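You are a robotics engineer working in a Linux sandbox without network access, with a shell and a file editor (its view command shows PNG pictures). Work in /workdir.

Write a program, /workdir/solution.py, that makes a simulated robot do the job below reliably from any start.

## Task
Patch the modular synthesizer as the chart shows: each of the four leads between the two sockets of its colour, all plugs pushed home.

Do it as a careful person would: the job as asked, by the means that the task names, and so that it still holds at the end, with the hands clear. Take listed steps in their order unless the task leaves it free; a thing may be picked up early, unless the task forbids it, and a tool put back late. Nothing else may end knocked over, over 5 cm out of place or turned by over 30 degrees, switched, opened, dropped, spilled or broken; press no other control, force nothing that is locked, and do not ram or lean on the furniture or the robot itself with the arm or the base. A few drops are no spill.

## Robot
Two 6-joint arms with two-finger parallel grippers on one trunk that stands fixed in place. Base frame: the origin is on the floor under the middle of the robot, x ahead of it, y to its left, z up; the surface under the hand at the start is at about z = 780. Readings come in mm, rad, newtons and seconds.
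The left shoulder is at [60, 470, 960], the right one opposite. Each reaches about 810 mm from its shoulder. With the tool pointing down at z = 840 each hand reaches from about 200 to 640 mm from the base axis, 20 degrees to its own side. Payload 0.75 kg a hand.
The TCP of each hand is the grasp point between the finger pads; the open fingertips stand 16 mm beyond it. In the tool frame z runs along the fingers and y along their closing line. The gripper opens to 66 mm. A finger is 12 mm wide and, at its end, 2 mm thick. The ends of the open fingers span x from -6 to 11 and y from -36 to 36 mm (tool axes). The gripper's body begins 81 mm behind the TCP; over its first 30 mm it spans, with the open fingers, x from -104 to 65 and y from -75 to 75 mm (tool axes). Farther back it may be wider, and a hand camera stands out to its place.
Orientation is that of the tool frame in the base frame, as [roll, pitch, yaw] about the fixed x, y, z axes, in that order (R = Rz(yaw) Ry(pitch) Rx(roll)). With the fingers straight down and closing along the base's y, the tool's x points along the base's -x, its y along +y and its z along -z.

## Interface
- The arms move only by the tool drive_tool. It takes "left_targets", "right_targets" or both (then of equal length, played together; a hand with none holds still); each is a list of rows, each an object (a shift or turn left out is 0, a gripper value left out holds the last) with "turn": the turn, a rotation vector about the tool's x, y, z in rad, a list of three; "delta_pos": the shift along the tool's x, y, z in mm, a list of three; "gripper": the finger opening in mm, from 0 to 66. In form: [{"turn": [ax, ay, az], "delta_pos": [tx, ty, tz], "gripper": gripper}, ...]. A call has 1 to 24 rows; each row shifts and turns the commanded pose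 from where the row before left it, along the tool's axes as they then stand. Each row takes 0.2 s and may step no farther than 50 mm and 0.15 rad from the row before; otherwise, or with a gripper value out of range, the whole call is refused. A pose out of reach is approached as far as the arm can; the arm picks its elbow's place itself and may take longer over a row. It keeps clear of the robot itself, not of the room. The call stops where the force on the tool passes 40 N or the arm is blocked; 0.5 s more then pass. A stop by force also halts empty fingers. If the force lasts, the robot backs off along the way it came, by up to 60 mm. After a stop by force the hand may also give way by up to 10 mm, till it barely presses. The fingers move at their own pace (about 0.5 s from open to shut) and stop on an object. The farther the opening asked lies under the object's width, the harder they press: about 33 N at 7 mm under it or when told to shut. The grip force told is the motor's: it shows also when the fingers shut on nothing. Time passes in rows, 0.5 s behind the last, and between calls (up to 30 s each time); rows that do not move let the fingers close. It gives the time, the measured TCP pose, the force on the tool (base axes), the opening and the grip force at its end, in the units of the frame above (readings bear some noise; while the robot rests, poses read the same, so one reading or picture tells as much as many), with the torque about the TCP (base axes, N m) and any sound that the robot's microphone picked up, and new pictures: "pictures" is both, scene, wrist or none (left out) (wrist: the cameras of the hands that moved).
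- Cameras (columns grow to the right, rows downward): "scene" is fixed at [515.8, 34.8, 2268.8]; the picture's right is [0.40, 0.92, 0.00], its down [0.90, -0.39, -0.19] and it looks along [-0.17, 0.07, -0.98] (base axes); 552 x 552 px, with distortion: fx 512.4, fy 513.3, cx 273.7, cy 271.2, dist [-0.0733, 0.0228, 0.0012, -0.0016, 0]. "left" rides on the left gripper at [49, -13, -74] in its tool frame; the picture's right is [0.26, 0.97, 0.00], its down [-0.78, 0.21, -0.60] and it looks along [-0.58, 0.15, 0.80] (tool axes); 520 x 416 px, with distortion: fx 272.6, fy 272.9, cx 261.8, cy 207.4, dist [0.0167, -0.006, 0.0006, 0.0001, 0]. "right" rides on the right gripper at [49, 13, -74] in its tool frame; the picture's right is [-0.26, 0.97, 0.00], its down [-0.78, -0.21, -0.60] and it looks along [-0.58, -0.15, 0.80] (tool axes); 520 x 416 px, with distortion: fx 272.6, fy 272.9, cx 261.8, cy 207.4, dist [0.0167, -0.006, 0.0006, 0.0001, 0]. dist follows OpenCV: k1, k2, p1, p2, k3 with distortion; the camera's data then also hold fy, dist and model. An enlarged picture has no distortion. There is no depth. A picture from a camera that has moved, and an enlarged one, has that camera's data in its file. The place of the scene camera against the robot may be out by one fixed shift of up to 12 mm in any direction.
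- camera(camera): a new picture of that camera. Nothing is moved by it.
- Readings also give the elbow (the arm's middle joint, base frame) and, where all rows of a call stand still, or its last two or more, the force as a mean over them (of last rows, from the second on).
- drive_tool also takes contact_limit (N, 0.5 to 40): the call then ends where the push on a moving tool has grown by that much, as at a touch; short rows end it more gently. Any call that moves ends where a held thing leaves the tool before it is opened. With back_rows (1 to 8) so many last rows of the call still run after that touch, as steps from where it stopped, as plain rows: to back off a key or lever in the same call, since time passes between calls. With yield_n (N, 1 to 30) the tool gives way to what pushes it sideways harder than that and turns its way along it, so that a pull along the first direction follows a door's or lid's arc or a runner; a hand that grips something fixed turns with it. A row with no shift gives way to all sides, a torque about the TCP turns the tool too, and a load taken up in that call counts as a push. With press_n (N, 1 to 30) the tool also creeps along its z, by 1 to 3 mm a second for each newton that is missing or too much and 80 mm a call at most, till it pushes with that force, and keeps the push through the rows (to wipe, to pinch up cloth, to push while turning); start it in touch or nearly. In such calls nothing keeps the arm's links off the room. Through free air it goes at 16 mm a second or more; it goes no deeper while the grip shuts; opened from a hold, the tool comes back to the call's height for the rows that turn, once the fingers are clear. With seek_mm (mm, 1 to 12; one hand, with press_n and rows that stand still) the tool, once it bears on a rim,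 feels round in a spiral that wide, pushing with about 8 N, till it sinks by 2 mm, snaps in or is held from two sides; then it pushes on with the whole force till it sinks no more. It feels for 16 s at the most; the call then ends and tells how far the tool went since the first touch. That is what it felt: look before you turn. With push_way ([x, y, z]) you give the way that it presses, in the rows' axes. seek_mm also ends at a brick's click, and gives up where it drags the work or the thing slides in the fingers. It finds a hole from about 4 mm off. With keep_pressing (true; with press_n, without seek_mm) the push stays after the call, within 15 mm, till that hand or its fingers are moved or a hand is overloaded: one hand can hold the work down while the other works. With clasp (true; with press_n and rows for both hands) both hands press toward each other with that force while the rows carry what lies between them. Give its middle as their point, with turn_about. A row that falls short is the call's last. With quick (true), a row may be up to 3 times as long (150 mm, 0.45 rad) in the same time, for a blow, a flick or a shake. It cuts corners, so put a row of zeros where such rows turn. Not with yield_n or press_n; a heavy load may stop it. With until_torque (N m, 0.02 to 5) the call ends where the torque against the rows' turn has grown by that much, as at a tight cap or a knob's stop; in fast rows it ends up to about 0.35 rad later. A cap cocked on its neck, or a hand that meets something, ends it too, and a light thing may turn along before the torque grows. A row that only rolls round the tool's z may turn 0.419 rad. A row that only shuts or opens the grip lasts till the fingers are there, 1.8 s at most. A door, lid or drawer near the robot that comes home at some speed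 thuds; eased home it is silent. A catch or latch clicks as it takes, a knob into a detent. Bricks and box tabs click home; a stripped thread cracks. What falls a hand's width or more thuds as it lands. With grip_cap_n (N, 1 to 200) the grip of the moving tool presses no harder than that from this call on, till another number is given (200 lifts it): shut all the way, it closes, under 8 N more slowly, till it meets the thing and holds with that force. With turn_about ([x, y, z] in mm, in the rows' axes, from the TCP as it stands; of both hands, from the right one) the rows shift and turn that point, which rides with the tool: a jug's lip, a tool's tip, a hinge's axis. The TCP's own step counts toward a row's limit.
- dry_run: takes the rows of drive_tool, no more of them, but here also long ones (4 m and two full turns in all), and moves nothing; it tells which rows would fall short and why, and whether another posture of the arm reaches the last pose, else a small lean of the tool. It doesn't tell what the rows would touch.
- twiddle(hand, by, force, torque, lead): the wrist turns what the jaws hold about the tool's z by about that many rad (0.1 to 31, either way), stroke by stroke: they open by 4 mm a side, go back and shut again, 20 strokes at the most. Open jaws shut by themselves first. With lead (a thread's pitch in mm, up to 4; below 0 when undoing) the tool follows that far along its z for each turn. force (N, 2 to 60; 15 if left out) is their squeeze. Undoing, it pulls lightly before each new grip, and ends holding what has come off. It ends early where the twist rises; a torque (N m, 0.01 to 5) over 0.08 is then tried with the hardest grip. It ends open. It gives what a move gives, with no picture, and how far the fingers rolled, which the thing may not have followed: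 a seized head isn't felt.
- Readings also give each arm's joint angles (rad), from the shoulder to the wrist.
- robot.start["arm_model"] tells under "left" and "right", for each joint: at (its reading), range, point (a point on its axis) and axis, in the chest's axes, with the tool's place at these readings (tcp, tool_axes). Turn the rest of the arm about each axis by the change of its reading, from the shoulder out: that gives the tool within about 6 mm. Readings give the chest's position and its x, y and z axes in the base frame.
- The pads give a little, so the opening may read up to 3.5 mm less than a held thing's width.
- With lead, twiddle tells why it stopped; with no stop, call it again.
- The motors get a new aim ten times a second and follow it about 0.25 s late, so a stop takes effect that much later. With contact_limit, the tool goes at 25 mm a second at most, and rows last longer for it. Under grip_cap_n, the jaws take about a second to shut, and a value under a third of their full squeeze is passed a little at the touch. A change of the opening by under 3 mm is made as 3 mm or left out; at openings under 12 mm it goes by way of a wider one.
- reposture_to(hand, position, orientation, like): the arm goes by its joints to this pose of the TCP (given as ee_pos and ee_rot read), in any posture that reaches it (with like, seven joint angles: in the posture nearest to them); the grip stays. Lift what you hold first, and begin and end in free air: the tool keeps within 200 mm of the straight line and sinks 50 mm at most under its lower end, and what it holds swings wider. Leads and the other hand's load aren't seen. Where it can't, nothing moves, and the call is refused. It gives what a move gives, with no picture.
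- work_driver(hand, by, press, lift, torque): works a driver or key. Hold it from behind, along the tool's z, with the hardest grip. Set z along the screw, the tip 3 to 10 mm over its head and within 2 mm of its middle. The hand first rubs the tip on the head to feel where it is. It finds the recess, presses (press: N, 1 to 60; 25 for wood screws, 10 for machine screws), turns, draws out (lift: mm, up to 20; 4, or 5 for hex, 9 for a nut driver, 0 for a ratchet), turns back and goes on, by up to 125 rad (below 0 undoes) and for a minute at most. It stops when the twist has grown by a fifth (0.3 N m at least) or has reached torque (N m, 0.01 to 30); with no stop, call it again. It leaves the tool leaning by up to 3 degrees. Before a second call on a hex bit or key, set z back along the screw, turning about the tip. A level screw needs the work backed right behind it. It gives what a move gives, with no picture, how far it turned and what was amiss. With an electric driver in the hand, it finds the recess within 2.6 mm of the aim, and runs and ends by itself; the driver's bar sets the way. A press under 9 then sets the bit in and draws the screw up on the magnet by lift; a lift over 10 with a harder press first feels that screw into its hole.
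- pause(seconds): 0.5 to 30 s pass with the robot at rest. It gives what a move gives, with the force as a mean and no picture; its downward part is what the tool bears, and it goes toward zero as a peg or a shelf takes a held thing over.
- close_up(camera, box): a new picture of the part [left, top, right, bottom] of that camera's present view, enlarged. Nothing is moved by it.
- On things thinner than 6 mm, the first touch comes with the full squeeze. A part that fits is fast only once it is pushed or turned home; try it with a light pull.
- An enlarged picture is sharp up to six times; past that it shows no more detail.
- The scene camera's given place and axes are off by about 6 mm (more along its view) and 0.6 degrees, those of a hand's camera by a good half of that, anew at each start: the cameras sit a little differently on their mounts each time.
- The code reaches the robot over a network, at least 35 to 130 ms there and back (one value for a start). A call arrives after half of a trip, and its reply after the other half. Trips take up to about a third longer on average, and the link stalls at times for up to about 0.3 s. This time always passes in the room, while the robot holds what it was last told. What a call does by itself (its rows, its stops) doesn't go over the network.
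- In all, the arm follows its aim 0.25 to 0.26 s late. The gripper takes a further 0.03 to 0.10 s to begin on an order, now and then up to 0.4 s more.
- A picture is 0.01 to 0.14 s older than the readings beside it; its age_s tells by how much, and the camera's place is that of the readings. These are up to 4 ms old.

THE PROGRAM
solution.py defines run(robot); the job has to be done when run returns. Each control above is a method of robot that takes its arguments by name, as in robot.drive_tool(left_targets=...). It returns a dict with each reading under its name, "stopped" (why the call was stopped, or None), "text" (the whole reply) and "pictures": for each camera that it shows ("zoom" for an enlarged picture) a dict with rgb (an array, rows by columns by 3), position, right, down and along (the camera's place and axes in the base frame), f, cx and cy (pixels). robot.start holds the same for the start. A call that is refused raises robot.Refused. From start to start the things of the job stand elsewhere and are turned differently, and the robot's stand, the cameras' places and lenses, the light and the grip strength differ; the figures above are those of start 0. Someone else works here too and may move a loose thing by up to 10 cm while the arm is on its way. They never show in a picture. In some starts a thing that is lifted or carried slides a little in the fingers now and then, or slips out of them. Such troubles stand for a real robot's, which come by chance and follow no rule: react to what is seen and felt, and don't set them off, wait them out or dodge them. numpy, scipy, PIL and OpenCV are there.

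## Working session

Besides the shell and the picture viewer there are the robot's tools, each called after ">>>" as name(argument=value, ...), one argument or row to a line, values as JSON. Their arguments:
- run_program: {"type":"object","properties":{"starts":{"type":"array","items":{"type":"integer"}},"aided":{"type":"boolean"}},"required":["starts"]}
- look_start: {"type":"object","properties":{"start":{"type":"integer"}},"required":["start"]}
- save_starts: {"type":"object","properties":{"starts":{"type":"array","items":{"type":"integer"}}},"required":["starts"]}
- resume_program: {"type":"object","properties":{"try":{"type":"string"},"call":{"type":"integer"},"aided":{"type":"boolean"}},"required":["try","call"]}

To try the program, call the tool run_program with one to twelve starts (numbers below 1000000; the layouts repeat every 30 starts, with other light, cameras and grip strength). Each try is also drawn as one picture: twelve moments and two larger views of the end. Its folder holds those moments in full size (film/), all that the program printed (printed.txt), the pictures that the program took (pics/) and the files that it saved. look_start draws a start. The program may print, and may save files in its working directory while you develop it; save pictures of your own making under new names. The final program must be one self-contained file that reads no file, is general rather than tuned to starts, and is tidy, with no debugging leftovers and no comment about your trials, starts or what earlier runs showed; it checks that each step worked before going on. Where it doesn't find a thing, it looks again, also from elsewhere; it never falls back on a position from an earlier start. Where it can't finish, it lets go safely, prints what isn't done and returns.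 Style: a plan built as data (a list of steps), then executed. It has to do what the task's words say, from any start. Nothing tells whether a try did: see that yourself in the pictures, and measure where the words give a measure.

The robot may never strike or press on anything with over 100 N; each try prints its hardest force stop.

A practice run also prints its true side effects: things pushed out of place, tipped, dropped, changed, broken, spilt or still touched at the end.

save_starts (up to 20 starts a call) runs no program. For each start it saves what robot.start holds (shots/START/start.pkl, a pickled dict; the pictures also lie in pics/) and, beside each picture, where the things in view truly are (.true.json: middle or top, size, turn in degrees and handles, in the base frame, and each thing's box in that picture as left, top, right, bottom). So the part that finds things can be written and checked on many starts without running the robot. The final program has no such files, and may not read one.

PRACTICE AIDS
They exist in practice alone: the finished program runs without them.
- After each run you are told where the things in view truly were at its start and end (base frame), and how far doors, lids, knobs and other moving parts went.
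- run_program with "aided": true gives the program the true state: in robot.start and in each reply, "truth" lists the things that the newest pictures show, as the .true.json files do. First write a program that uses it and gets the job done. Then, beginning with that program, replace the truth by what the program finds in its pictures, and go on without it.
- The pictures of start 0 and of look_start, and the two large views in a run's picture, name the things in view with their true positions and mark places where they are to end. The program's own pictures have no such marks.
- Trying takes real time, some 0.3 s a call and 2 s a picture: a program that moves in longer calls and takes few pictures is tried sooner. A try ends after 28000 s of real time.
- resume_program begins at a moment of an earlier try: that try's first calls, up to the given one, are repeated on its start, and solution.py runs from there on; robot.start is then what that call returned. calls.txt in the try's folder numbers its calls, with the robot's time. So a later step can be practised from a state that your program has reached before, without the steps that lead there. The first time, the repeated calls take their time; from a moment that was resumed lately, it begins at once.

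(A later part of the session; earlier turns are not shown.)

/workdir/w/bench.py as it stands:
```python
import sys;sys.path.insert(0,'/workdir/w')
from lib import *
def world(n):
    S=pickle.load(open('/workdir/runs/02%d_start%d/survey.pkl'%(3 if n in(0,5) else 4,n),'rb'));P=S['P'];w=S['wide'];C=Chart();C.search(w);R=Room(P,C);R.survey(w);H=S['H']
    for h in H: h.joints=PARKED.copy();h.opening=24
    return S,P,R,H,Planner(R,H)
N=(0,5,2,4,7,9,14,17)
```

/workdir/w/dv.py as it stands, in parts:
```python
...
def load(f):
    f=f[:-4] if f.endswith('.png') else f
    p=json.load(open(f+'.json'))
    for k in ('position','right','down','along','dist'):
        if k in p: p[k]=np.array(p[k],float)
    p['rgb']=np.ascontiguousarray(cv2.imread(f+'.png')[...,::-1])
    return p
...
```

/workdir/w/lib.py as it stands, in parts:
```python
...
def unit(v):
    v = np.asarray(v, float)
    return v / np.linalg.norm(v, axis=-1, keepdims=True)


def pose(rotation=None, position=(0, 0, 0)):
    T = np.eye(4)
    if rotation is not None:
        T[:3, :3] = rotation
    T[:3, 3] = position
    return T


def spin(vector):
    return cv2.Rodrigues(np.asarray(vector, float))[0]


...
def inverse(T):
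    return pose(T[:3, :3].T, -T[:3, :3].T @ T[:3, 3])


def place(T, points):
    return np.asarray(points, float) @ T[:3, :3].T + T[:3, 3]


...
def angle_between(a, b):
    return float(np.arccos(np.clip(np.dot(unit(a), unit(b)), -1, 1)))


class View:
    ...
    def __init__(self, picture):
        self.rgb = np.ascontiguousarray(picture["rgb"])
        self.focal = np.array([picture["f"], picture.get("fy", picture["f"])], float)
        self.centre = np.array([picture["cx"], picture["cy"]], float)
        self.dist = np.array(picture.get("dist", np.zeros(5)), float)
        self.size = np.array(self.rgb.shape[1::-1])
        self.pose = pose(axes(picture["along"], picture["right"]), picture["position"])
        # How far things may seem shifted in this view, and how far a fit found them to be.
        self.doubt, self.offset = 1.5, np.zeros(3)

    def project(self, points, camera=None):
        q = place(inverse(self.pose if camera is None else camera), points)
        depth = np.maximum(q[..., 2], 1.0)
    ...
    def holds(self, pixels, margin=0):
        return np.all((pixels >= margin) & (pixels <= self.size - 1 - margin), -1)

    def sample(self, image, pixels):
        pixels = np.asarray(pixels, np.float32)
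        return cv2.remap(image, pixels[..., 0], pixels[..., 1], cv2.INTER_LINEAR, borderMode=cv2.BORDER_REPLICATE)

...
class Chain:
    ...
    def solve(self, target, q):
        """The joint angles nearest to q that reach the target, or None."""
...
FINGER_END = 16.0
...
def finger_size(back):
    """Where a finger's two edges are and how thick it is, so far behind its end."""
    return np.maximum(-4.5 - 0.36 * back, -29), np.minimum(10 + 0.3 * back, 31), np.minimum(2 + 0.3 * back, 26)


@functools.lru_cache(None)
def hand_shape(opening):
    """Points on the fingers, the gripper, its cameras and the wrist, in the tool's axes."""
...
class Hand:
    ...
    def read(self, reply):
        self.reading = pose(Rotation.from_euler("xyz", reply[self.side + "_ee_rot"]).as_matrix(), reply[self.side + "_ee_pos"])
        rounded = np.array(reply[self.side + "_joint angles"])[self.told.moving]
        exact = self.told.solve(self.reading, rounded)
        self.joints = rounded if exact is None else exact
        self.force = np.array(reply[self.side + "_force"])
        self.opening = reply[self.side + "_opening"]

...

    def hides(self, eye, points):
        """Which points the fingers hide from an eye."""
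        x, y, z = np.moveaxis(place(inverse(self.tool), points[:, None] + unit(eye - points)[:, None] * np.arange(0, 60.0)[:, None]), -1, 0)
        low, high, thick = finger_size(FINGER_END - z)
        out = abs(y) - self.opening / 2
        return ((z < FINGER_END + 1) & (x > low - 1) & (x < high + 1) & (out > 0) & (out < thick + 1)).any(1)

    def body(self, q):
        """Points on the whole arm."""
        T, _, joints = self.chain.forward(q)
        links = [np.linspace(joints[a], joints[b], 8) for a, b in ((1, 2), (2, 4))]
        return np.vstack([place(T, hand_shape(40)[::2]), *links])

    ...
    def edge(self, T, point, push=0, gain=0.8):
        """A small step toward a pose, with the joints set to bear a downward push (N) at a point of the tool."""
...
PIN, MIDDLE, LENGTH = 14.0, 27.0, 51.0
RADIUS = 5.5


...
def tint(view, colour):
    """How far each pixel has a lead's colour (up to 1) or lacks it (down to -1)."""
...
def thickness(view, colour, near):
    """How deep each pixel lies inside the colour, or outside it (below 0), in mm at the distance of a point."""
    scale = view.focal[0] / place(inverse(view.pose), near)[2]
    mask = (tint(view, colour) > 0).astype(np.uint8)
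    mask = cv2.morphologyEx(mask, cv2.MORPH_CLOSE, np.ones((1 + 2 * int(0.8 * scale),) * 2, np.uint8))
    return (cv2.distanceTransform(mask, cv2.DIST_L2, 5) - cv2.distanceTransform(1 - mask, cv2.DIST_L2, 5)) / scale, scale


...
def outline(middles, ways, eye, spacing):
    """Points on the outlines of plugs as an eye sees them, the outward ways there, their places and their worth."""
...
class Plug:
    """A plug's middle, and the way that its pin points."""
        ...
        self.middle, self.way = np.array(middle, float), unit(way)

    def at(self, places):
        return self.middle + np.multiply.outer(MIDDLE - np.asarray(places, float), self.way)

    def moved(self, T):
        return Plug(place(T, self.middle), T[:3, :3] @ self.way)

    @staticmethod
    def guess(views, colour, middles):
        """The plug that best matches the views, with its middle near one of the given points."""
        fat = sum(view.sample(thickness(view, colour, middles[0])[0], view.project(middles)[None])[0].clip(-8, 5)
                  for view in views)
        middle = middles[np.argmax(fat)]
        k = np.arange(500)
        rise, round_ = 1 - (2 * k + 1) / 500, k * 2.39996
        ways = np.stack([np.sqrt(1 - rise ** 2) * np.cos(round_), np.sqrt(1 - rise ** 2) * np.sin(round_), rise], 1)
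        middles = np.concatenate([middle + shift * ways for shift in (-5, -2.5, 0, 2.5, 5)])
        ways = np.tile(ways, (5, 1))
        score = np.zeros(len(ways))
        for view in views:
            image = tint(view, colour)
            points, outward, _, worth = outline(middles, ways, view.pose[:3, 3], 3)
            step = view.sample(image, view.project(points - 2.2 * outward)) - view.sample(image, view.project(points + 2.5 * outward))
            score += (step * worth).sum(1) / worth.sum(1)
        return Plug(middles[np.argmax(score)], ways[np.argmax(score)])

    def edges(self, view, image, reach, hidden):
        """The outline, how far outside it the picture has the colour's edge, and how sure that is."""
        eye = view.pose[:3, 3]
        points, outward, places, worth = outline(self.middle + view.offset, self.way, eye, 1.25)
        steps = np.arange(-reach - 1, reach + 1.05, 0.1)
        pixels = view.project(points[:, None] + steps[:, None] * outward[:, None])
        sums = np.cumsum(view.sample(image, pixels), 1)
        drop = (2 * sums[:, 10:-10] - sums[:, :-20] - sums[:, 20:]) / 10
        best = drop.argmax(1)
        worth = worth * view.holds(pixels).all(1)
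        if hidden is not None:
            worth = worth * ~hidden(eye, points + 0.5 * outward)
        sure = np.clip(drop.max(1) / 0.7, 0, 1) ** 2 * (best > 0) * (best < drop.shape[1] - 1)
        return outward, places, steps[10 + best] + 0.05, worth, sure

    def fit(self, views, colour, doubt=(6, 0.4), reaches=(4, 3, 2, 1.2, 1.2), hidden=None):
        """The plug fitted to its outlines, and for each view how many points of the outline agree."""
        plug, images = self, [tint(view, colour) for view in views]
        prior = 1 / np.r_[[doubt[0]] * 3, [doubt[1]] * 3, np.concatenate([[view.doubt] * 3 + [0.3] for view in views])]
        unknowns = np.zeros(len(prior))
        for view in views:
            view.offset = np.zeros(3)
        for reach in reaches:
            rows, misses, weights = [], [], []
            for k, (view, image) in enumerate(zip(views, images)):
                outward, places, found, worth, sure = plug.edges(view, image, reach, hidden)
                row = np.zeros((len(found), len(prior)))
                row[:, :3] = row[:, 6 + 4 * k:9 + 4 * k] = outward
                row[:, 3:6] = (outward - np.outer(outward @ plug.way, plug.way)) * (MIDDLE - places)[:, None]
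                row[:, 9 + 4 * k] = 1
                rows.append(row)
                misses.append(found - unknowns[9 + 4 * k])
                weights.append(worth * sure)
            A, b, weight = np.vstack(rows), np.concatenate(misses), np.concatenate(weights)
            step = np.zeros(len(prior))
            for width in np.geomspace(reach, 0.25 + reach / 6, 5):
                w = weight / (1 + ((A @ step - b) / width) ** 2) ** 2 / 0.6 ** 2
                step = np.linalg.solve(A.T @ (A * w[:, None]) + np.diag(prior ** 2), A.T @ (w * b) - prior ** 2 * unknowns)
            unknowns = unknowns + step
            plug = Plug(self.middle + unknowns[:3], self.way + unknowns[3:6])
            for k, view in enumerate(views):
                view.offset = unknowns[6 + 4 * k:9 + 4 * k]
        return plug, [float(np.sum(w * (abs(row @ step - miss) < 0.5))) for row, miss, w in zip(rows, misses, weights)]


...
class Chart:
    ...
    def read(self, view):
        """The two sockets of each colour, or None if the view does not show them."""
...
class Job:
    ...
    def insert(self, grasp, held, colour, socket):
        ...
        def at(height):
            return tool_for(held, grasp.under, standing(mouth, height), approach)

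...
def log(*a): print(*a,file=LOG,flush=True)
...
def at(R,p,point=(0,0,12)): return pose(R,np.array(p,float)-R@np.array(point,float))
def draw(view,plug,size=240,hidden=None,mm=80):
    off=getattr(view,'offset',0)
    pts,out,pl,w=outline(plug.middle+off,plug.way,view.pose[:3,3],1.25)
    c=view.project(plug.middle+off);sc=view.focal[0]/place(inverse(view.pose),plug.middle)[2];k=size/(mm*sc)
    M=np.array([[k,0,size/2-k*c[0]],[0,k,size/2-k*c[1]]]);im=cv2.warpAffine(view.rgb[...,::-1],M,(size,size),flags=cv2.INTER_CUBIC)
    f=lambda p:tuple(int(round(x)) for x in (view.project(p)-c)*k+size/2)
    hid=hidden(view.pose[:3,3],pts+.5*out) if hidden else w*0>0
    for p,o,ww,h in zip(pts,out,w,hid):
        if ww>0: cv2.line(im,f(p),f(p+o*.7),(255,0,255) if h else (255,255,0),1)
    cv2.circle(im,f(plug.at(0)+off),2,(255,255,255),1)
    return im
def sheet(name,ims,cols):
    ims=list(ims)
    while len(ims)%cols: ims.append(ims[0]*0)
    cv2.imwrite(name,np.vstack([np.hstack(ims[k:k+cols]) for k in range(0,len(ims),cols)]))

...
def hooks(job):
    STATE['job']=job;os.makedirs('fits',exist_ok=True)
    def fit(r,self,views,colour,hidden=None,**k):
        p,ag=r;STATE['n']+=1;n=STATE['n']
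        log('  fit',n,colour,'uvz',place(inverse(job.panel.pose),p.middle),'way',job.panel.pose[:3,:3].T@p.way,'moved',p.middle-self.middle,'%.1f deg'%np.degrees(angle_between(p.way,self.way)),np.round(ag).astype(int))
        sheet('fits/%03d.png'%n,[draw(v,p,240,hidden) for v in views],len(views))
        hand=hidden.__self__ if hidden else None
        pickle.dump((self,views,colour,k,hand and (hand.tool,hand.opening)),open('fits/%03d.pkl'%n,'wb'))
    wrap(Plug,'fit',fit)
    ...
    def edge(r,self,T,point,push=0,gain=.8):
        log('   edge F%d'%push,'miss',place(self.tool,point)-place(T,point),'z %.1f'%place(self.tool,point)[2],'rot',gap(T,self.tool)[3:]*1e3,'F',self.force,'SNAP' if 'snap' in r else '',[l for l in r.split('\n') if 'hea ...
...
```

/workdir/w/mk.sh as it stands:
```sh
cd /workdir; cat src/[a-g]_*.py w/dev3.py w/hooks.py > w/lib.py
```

```bash
cd /workdir; cp -r src w/src_027
python - <<'E'
import re
p='/workdir/src/a_geom.py';s=open(p).read()
s=s.replace("""        self.doubt, self.offset = 1.5, np.zeros(3)
""","""        self.doubt, self.offset = 1.5, np.zeros(3)
        # The tools' poses and openings at the time, where fingers may hide something.
        self.fingers = []
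""")
open(p,'w').write(s)
p='/workdir/src/c_hand.py';s=open(p).read()
a=s.index("    def hides(self, eye, points):");b=s.index("    def body(self, q):")
s=s[:a]+s[b:]
s=s.replace('''@functools.lru_cache(None)
def hand_shape''','''def hidden(view, points):
    """Which points the fingers hide in a view."""
    lines = points[:, None] + unit(view.pose[:3, 3] - points)[:, None] * np.arange(0, 80.0)[:, None]
    covered = np.zeros(len(points), bool)
    for tool, opening in view.fingers:
        x, y, z = np.moveaxis(place(inverse(tool), lines), -1, 0)
        low, high, thick = finger_size(FINGER_END - z)
        out = abs(y) - opening / 2
        covered |= ((z < FINGER_END + 1) & (x > low - 1) & (x < high + 1) & (out > 0) & (out < thick + 1)).any(1)
    return covered


@functools.lru_cache(None)
def hand_shape''')
open(p,'w').write(s)

p='/workdir/src/d_plug.py';s=open(p).read()
s=s.replace("RADIUS = 5.5\n","RADIUS, PIN_RADIUS = 5.5, 1.75\n")
s=s.replace('''    mask = (tint(view, colour) > 0).astype(np.uint8)
    mask = cv2.morphologyEx(mask, cv2.MORPH_CLOSE, np.ones((1 + 2 * int(0.8 * scale),) * 2, np.uint8))
''','''    kernel = np.ones((1 + 2 * int(0.8 * scale),) * 2, np.uint8)
    strength = np.ptp(cv2.GaussianBlur(view.rgb, (0, 0), 0.8), axis=2) * (tint(view, colour) > 0)
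    # Colour bleeds into a grey ground, so the edge is where it has fallen to half.
    mask = (strength > 0.5 * cv2.dilate(strength, np.ones((5, 5), np.uint8))).astype(np.uint8)
    mask = cv2.morphologyEx(mask, cv2.MORPH_CLOSE, kernel)
''')
a=s.index("    @staticmethod\n    def guess")
s=s[:a]+'''    @staticmethod
    def likeliest(views, colour, middles, ways, handicap=0):
        """Of many plugs, the one whose outline best matches the views."""
        score = np.zeros(len(ways)) - handicap
        for view in views:
            image = tint(view, colour)
            points, outward, _, worth = outline(middles, ways, view.pose[:3, 3], 3)
            step = view.sample(image, view.project(points - 2.2 * outward)) - view.sample(image, view.project(points + 2.5 * outward))
            score += (step * worth).sum(1) / worth.sum(1)
        return Plug(middles[np.argmax(score)], ways[np.argmax(score)])

    @staticmethod
    def guess(views, colour, middles):
        """The plug that best matches the views, with its middle near one of the given points."""
        fat = sum(view.sample(thickness(view, colour, middles[0])[0], view.project(middles)[None])[0].clip(-8, 5)
                  for view in views)
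        k = np.arange(500)
        rise, round_ = 1 - (2 * k + 1) / 500, k * 2.39996
        ways = np.stack([np.sqrt(1 - rise ** 2) * np.cos(round_), np.sqrt(1 - rise ** 2) * np.sin(round_), rise], 1)
        middles = np.concatenate([middles[np.argmax(fat)] + shift * ways for shift in (-5, -2.5, 0, 2.5, 5)])
        return Plug.likeliest(views, colour, middles, np.tile(ways, (5, 1)))

    def search(self, views, colour, pivot, shifts, turns):
        """The best match among plugs that are shifted, and turned about a place, by shares of the given vectors."""
        plug, random = self, np.random.default_rng(0)
        for scale in (1, 0.3):
            shares = random.normal(0, scale, (8000, len(shifts) + len(turns)))
            ways = Rotation.from_rotvec(shares[:, len(shifts):] @ np.array(turns)).apply(plug.way)
            middles = plug.at(pivot) + shares[:, :len(shifts)] @ np.array(shifts) + (pivot - MIDDLE) * ways
            plug = Plug.likeliest(views, colour, middles, ways, 0.03 * (shares ** 2).sum(1))
        return plug

    def edges(self, view, image, reach):
        """The outline's outward ways and places, how far outside it the colour's edge is, its worth, and how sure the edge is."""
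        points, outward, places, worth = outline(self.middle + view.offset, self.way, view.pose[:3, 3], 1.25)
        steps = np.arange(-reach - 1, reach + 1.05, 0.1)
        pixels = view.project(points[:, None] + steps[:, None] * outward[:, None])
        sums = np.cumsum(view.sample(image, pixels), 1)
        drop = (2 * sums[:, 10:-10] - sums[:, :-20] - sums[:, 20:]) / 10
        best = drop.argmax(1)
        worth = worth * view.holds(pixels).all(1) * ~hidden(view, points + 0.5 * outward)
        sure = np.clip(drop.max(1) / 0.7, 0, 1) ** 2 * (best > 0) * (best < drop.shape[1] - 1)
        return outward, places, steps[10 + best] + 0.05, worth, sure

    def pin_edges(self, view, reach):
        """The same for the bare pin, whose two edges are sought as a pair."""
        places = np.arange(2, PIN - 1)
        points, sight = self.at(places) + view.offset, unit(self.at(PIN) - view.pose[:3, 3])
        side = np.cross(self.way, sight)
        seen = ((PIN - places) * np.linalg.norm(side) > 1 + RADIUS * (self.way @ sight)) & ~hidden(view, points)
        side = unit(side)
        steps = np.arange(-reach - PIN_RADIUS - 0.4, reach + PIN_RADIUS + 0.45, 0.1)
        pixels = view.project(points[:, None] + steps[:, None] * side)
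        seen &= view.holds(pixels).all(1)
        shades = np.log(view.sample(view.rgb, pixels) + 20.0)
        contrast = np.linalg.norm(shades[:, 8:] - shades[:, :-8], axis=2)[seen].sum(0) / max(seen.sum(), 4)
        width = round(20 * PIN_RADIUS)
        both = np.sqrt(contrast[width:] * contrast[:-width])
        best = both.argmax()
        sure = np.clip(both[best] / 0.4, 0, 1) ** 2 * (0 < best < len(both) - 1)
        return np.tile(side, (len(places), 1)), places, np.full(len(places), 0.1 * best - reach), 1.0 * seen, np.full(len(places), sure)

    def fit(self, views, colour, doubt=(6, 0.4), ties=()):
        """The plug fitted to its outlines, and for each view the share of the outline that agrees.

        A tie (place, way, doubt) holds that place on the plug from moving along the way."""
        plug, images = self, [tint(view, colour) for view in views]
        # Unknowns: the plug's shift and turn; for each view, its offset and how much wider it shows the colour.
        prior = np.diag(1 / np.r_[[doubt[0]] * 3, [doubt[1]] * 3, np.concatenate([[view.doubt] * 3 + [0.3] for view in views])])
        prior = np.vstack([prior] + [np.r_[way, (way - self.way * (way @ self.way)) * (MIDDLE - where), np.zeros(4 * len(views))] / slack
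                                     for where, way, slack in ties])
        prior, unknowns = prior.T @ prior, np.zeros(prior.shape[1])
        for view in views:
            view.offset = np.zeros(3)
        for reach in (4, 3, 2, 1.5, 1.2, 1.2):
            rows, misses, worths, weights = [], [], [], []
            for k, (view, image) in enumerate(zip(views, images)):
                parts = [plug.edges(view, image, reach)] + ([plug.pin_edges(view, reach)] if reach <= 2 else [])
                outward, places, found, worth, sure = (np.concatenate(part) for part in zip(*parts))
                row = np.zeros((len(found), len(unknowns)))
                row[:, :3] = row[:, 6 + 4 * k:9 + 4 * k] = outward
                row[:, 3:6] = (outward - np.outer(outward @ plug.way, plug.way)) * (MIDDLE - places)[:, None]
                row[:, 9 + 4 * k] = places >= PIN
                rows.append(row)
                misses.append(found - row[:, 9 + 4 * k] * unknowns[9 + 4 * k])
                worths.append(worth * (places >= PIN))
                weights.append(worth * sure)
            A, b, weight = np.vstack(rows), np.concatenate(misses), np.concatenate(weights)
            step = np.zeros(len(unknowns))
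            for width in np.geomspace(reach, 0.25 + reach / 6, 5):
                w = weight / (1 + ((A @ step - b) / width) ** 2) ** 2 / 0.6 ** 2
                step = np.linalg.solve(A.T @ (A * w[:, None]) + prior, A.T @ (w * b) - prior @ unknowns)
            unknowns = unknowns + step
            plug = Plug(self.middle + unknowns[:3], self.way + unknowns[3:6])
            for k, view in enumerate(views):
                view.offset = unknowns[6 + 4 * k:9 + 4 * k]
        return plug, [float(np.sum(w * (abs(row @ step - miss) < 0.5) * (worth > 0)) / max(worth.sum(), 20))
                      for row, miss, worth, w in zip(rows, misses, worths, weights)]
'''
open(p,'w').write(s)

p='/workdir/w/dev3.py';s=open(p).read()
s=s.replace("def draw(view,plug,size=240,hidden=None,mm=80):","def draw(view,plug,size=240,mm=80):").replace("hid=hidden(view.pose[:3,3],pts+.5*out) if hidden else w*0>0","hid=hidden(view,pts+.5*out)")
s=s.replace("    cv2.circle(im,f(plug.at(0)+off),2,(255,255,255),1)\n","    cv2.circle(im,f(plug.at(0)+off),2,(255,255,255),1)\n")
open(p,'w').write(s)
E
sed -i 's/^    def fit(r,self,views,colour,hidden=None,\*\*k):/    def fit(r,self,views,colour,*a,**k):/; s/np.round(ag).astype(int))/np.array(ag))/; s/draw(v,p,240,hidden)/draw(v,p,240)/; /hand=hidden.__self__/d; s/pickle.dump((self,views,colour,k,hand and (hand.tool,hand.opening))/pickle.dump((self,views,colour,a,k)/' w/hooks.py; sh w/mk.sh
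cat > /workdir/w/t9.py <<'E'
import sys;sys.path.insert(0,'/workdir/w')
from lib import *
ims=[]
for n in (11,83,91,17,69):
    plug,views,colour,k,(tool,op)=pickle.load(open('/workdir/runs/027_start0/fits/%03d.pkl'%n,'rb'))
    for v in views: v.fingers=[(tool,op)]
    h=plug.moved(inverse(tool));plug=Plug(h.middle*(1,0,1),h.way*(1,0,1)).moved(tool)
    t=time.time();p,ag=plug.fit(views,colour,doubt=(4,.15),ties=[(MIDDLE+d,tool[:3,1],.7) for d in(-50,50)]);t=time.time()-t
    t2=time.time();s=Plug(plug.middle+tool[:3,0]*5+tool[:3,2]*3,spin(tool[:3,1]*.25)@plug.way).search(views,colour,24,[4*tool[:3,0],4*tool[:3,2]],[.2*tool[:3,1]]);t2=time.time()-t2
    h=p.moved(inverse(tool));print(n,np.array(ag),h.at(0),h.way,'pin',[np.array([x[0] for x in p.pin_edges(v,1.5)[2:]]) for v in views],'search',s.middle-p.middle,np.degrees(angle_between(s.way,p.way)).round(1),'%.2f %.2f'%(t,t2))
    for v in views: ims.append(draw(v,p,280,62))
sheet('/workdir/w/m0.png',ims[0::2]+ims[1::2],5)
E
cd /tmp; python /workdir/w/t9.py
```

```text
11 [0.89 0.6 ] [20.69  0.2  29.26] [0.73 0.   0.68] pin [array([-0.1,  1. ,  1. ]), array([0., 1., 1.])] search [ 0.76 -0.24 -2.41] 2.2 0.03 0.28
83 [0.8 0.8] [-13.4    0.31  31.04] [-0.73 -0.    0.68] pin [array([0., 1., 1.]), array([-1.5,  0. ,  0. ])] search [ 0.7  -0.22  1.61] 2.1 0.02 0.24
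91 [0.96 0.75] [21.02  0.17 31.57] [0.78 0.   0.63] pin [array([0.5, 1. , 1. ]), array([0., 1., 1.])] search [ 0.85 -0.77 -0.76] 0.3 0.02 0.24
17 [0.96 0.74] [-14.77  -0.14  34.4 ] [-0.7   0.    0.71] pin [array([0., 1., 1.]), array([-1.5,  0. ,  0. ])] search [ 0.12 -0.12 -0.22] 2.4 0.02 0.26
69 [1.   0.66] [-17.05  -0.14  32.62] [-0.79  0.    0.61] pin [array([0.2, 1. , 1. ]), array([-1.5,  0. ,  0. ])] search [-0.89 -1.29  2.35] 2.8 0.02 0.25
```

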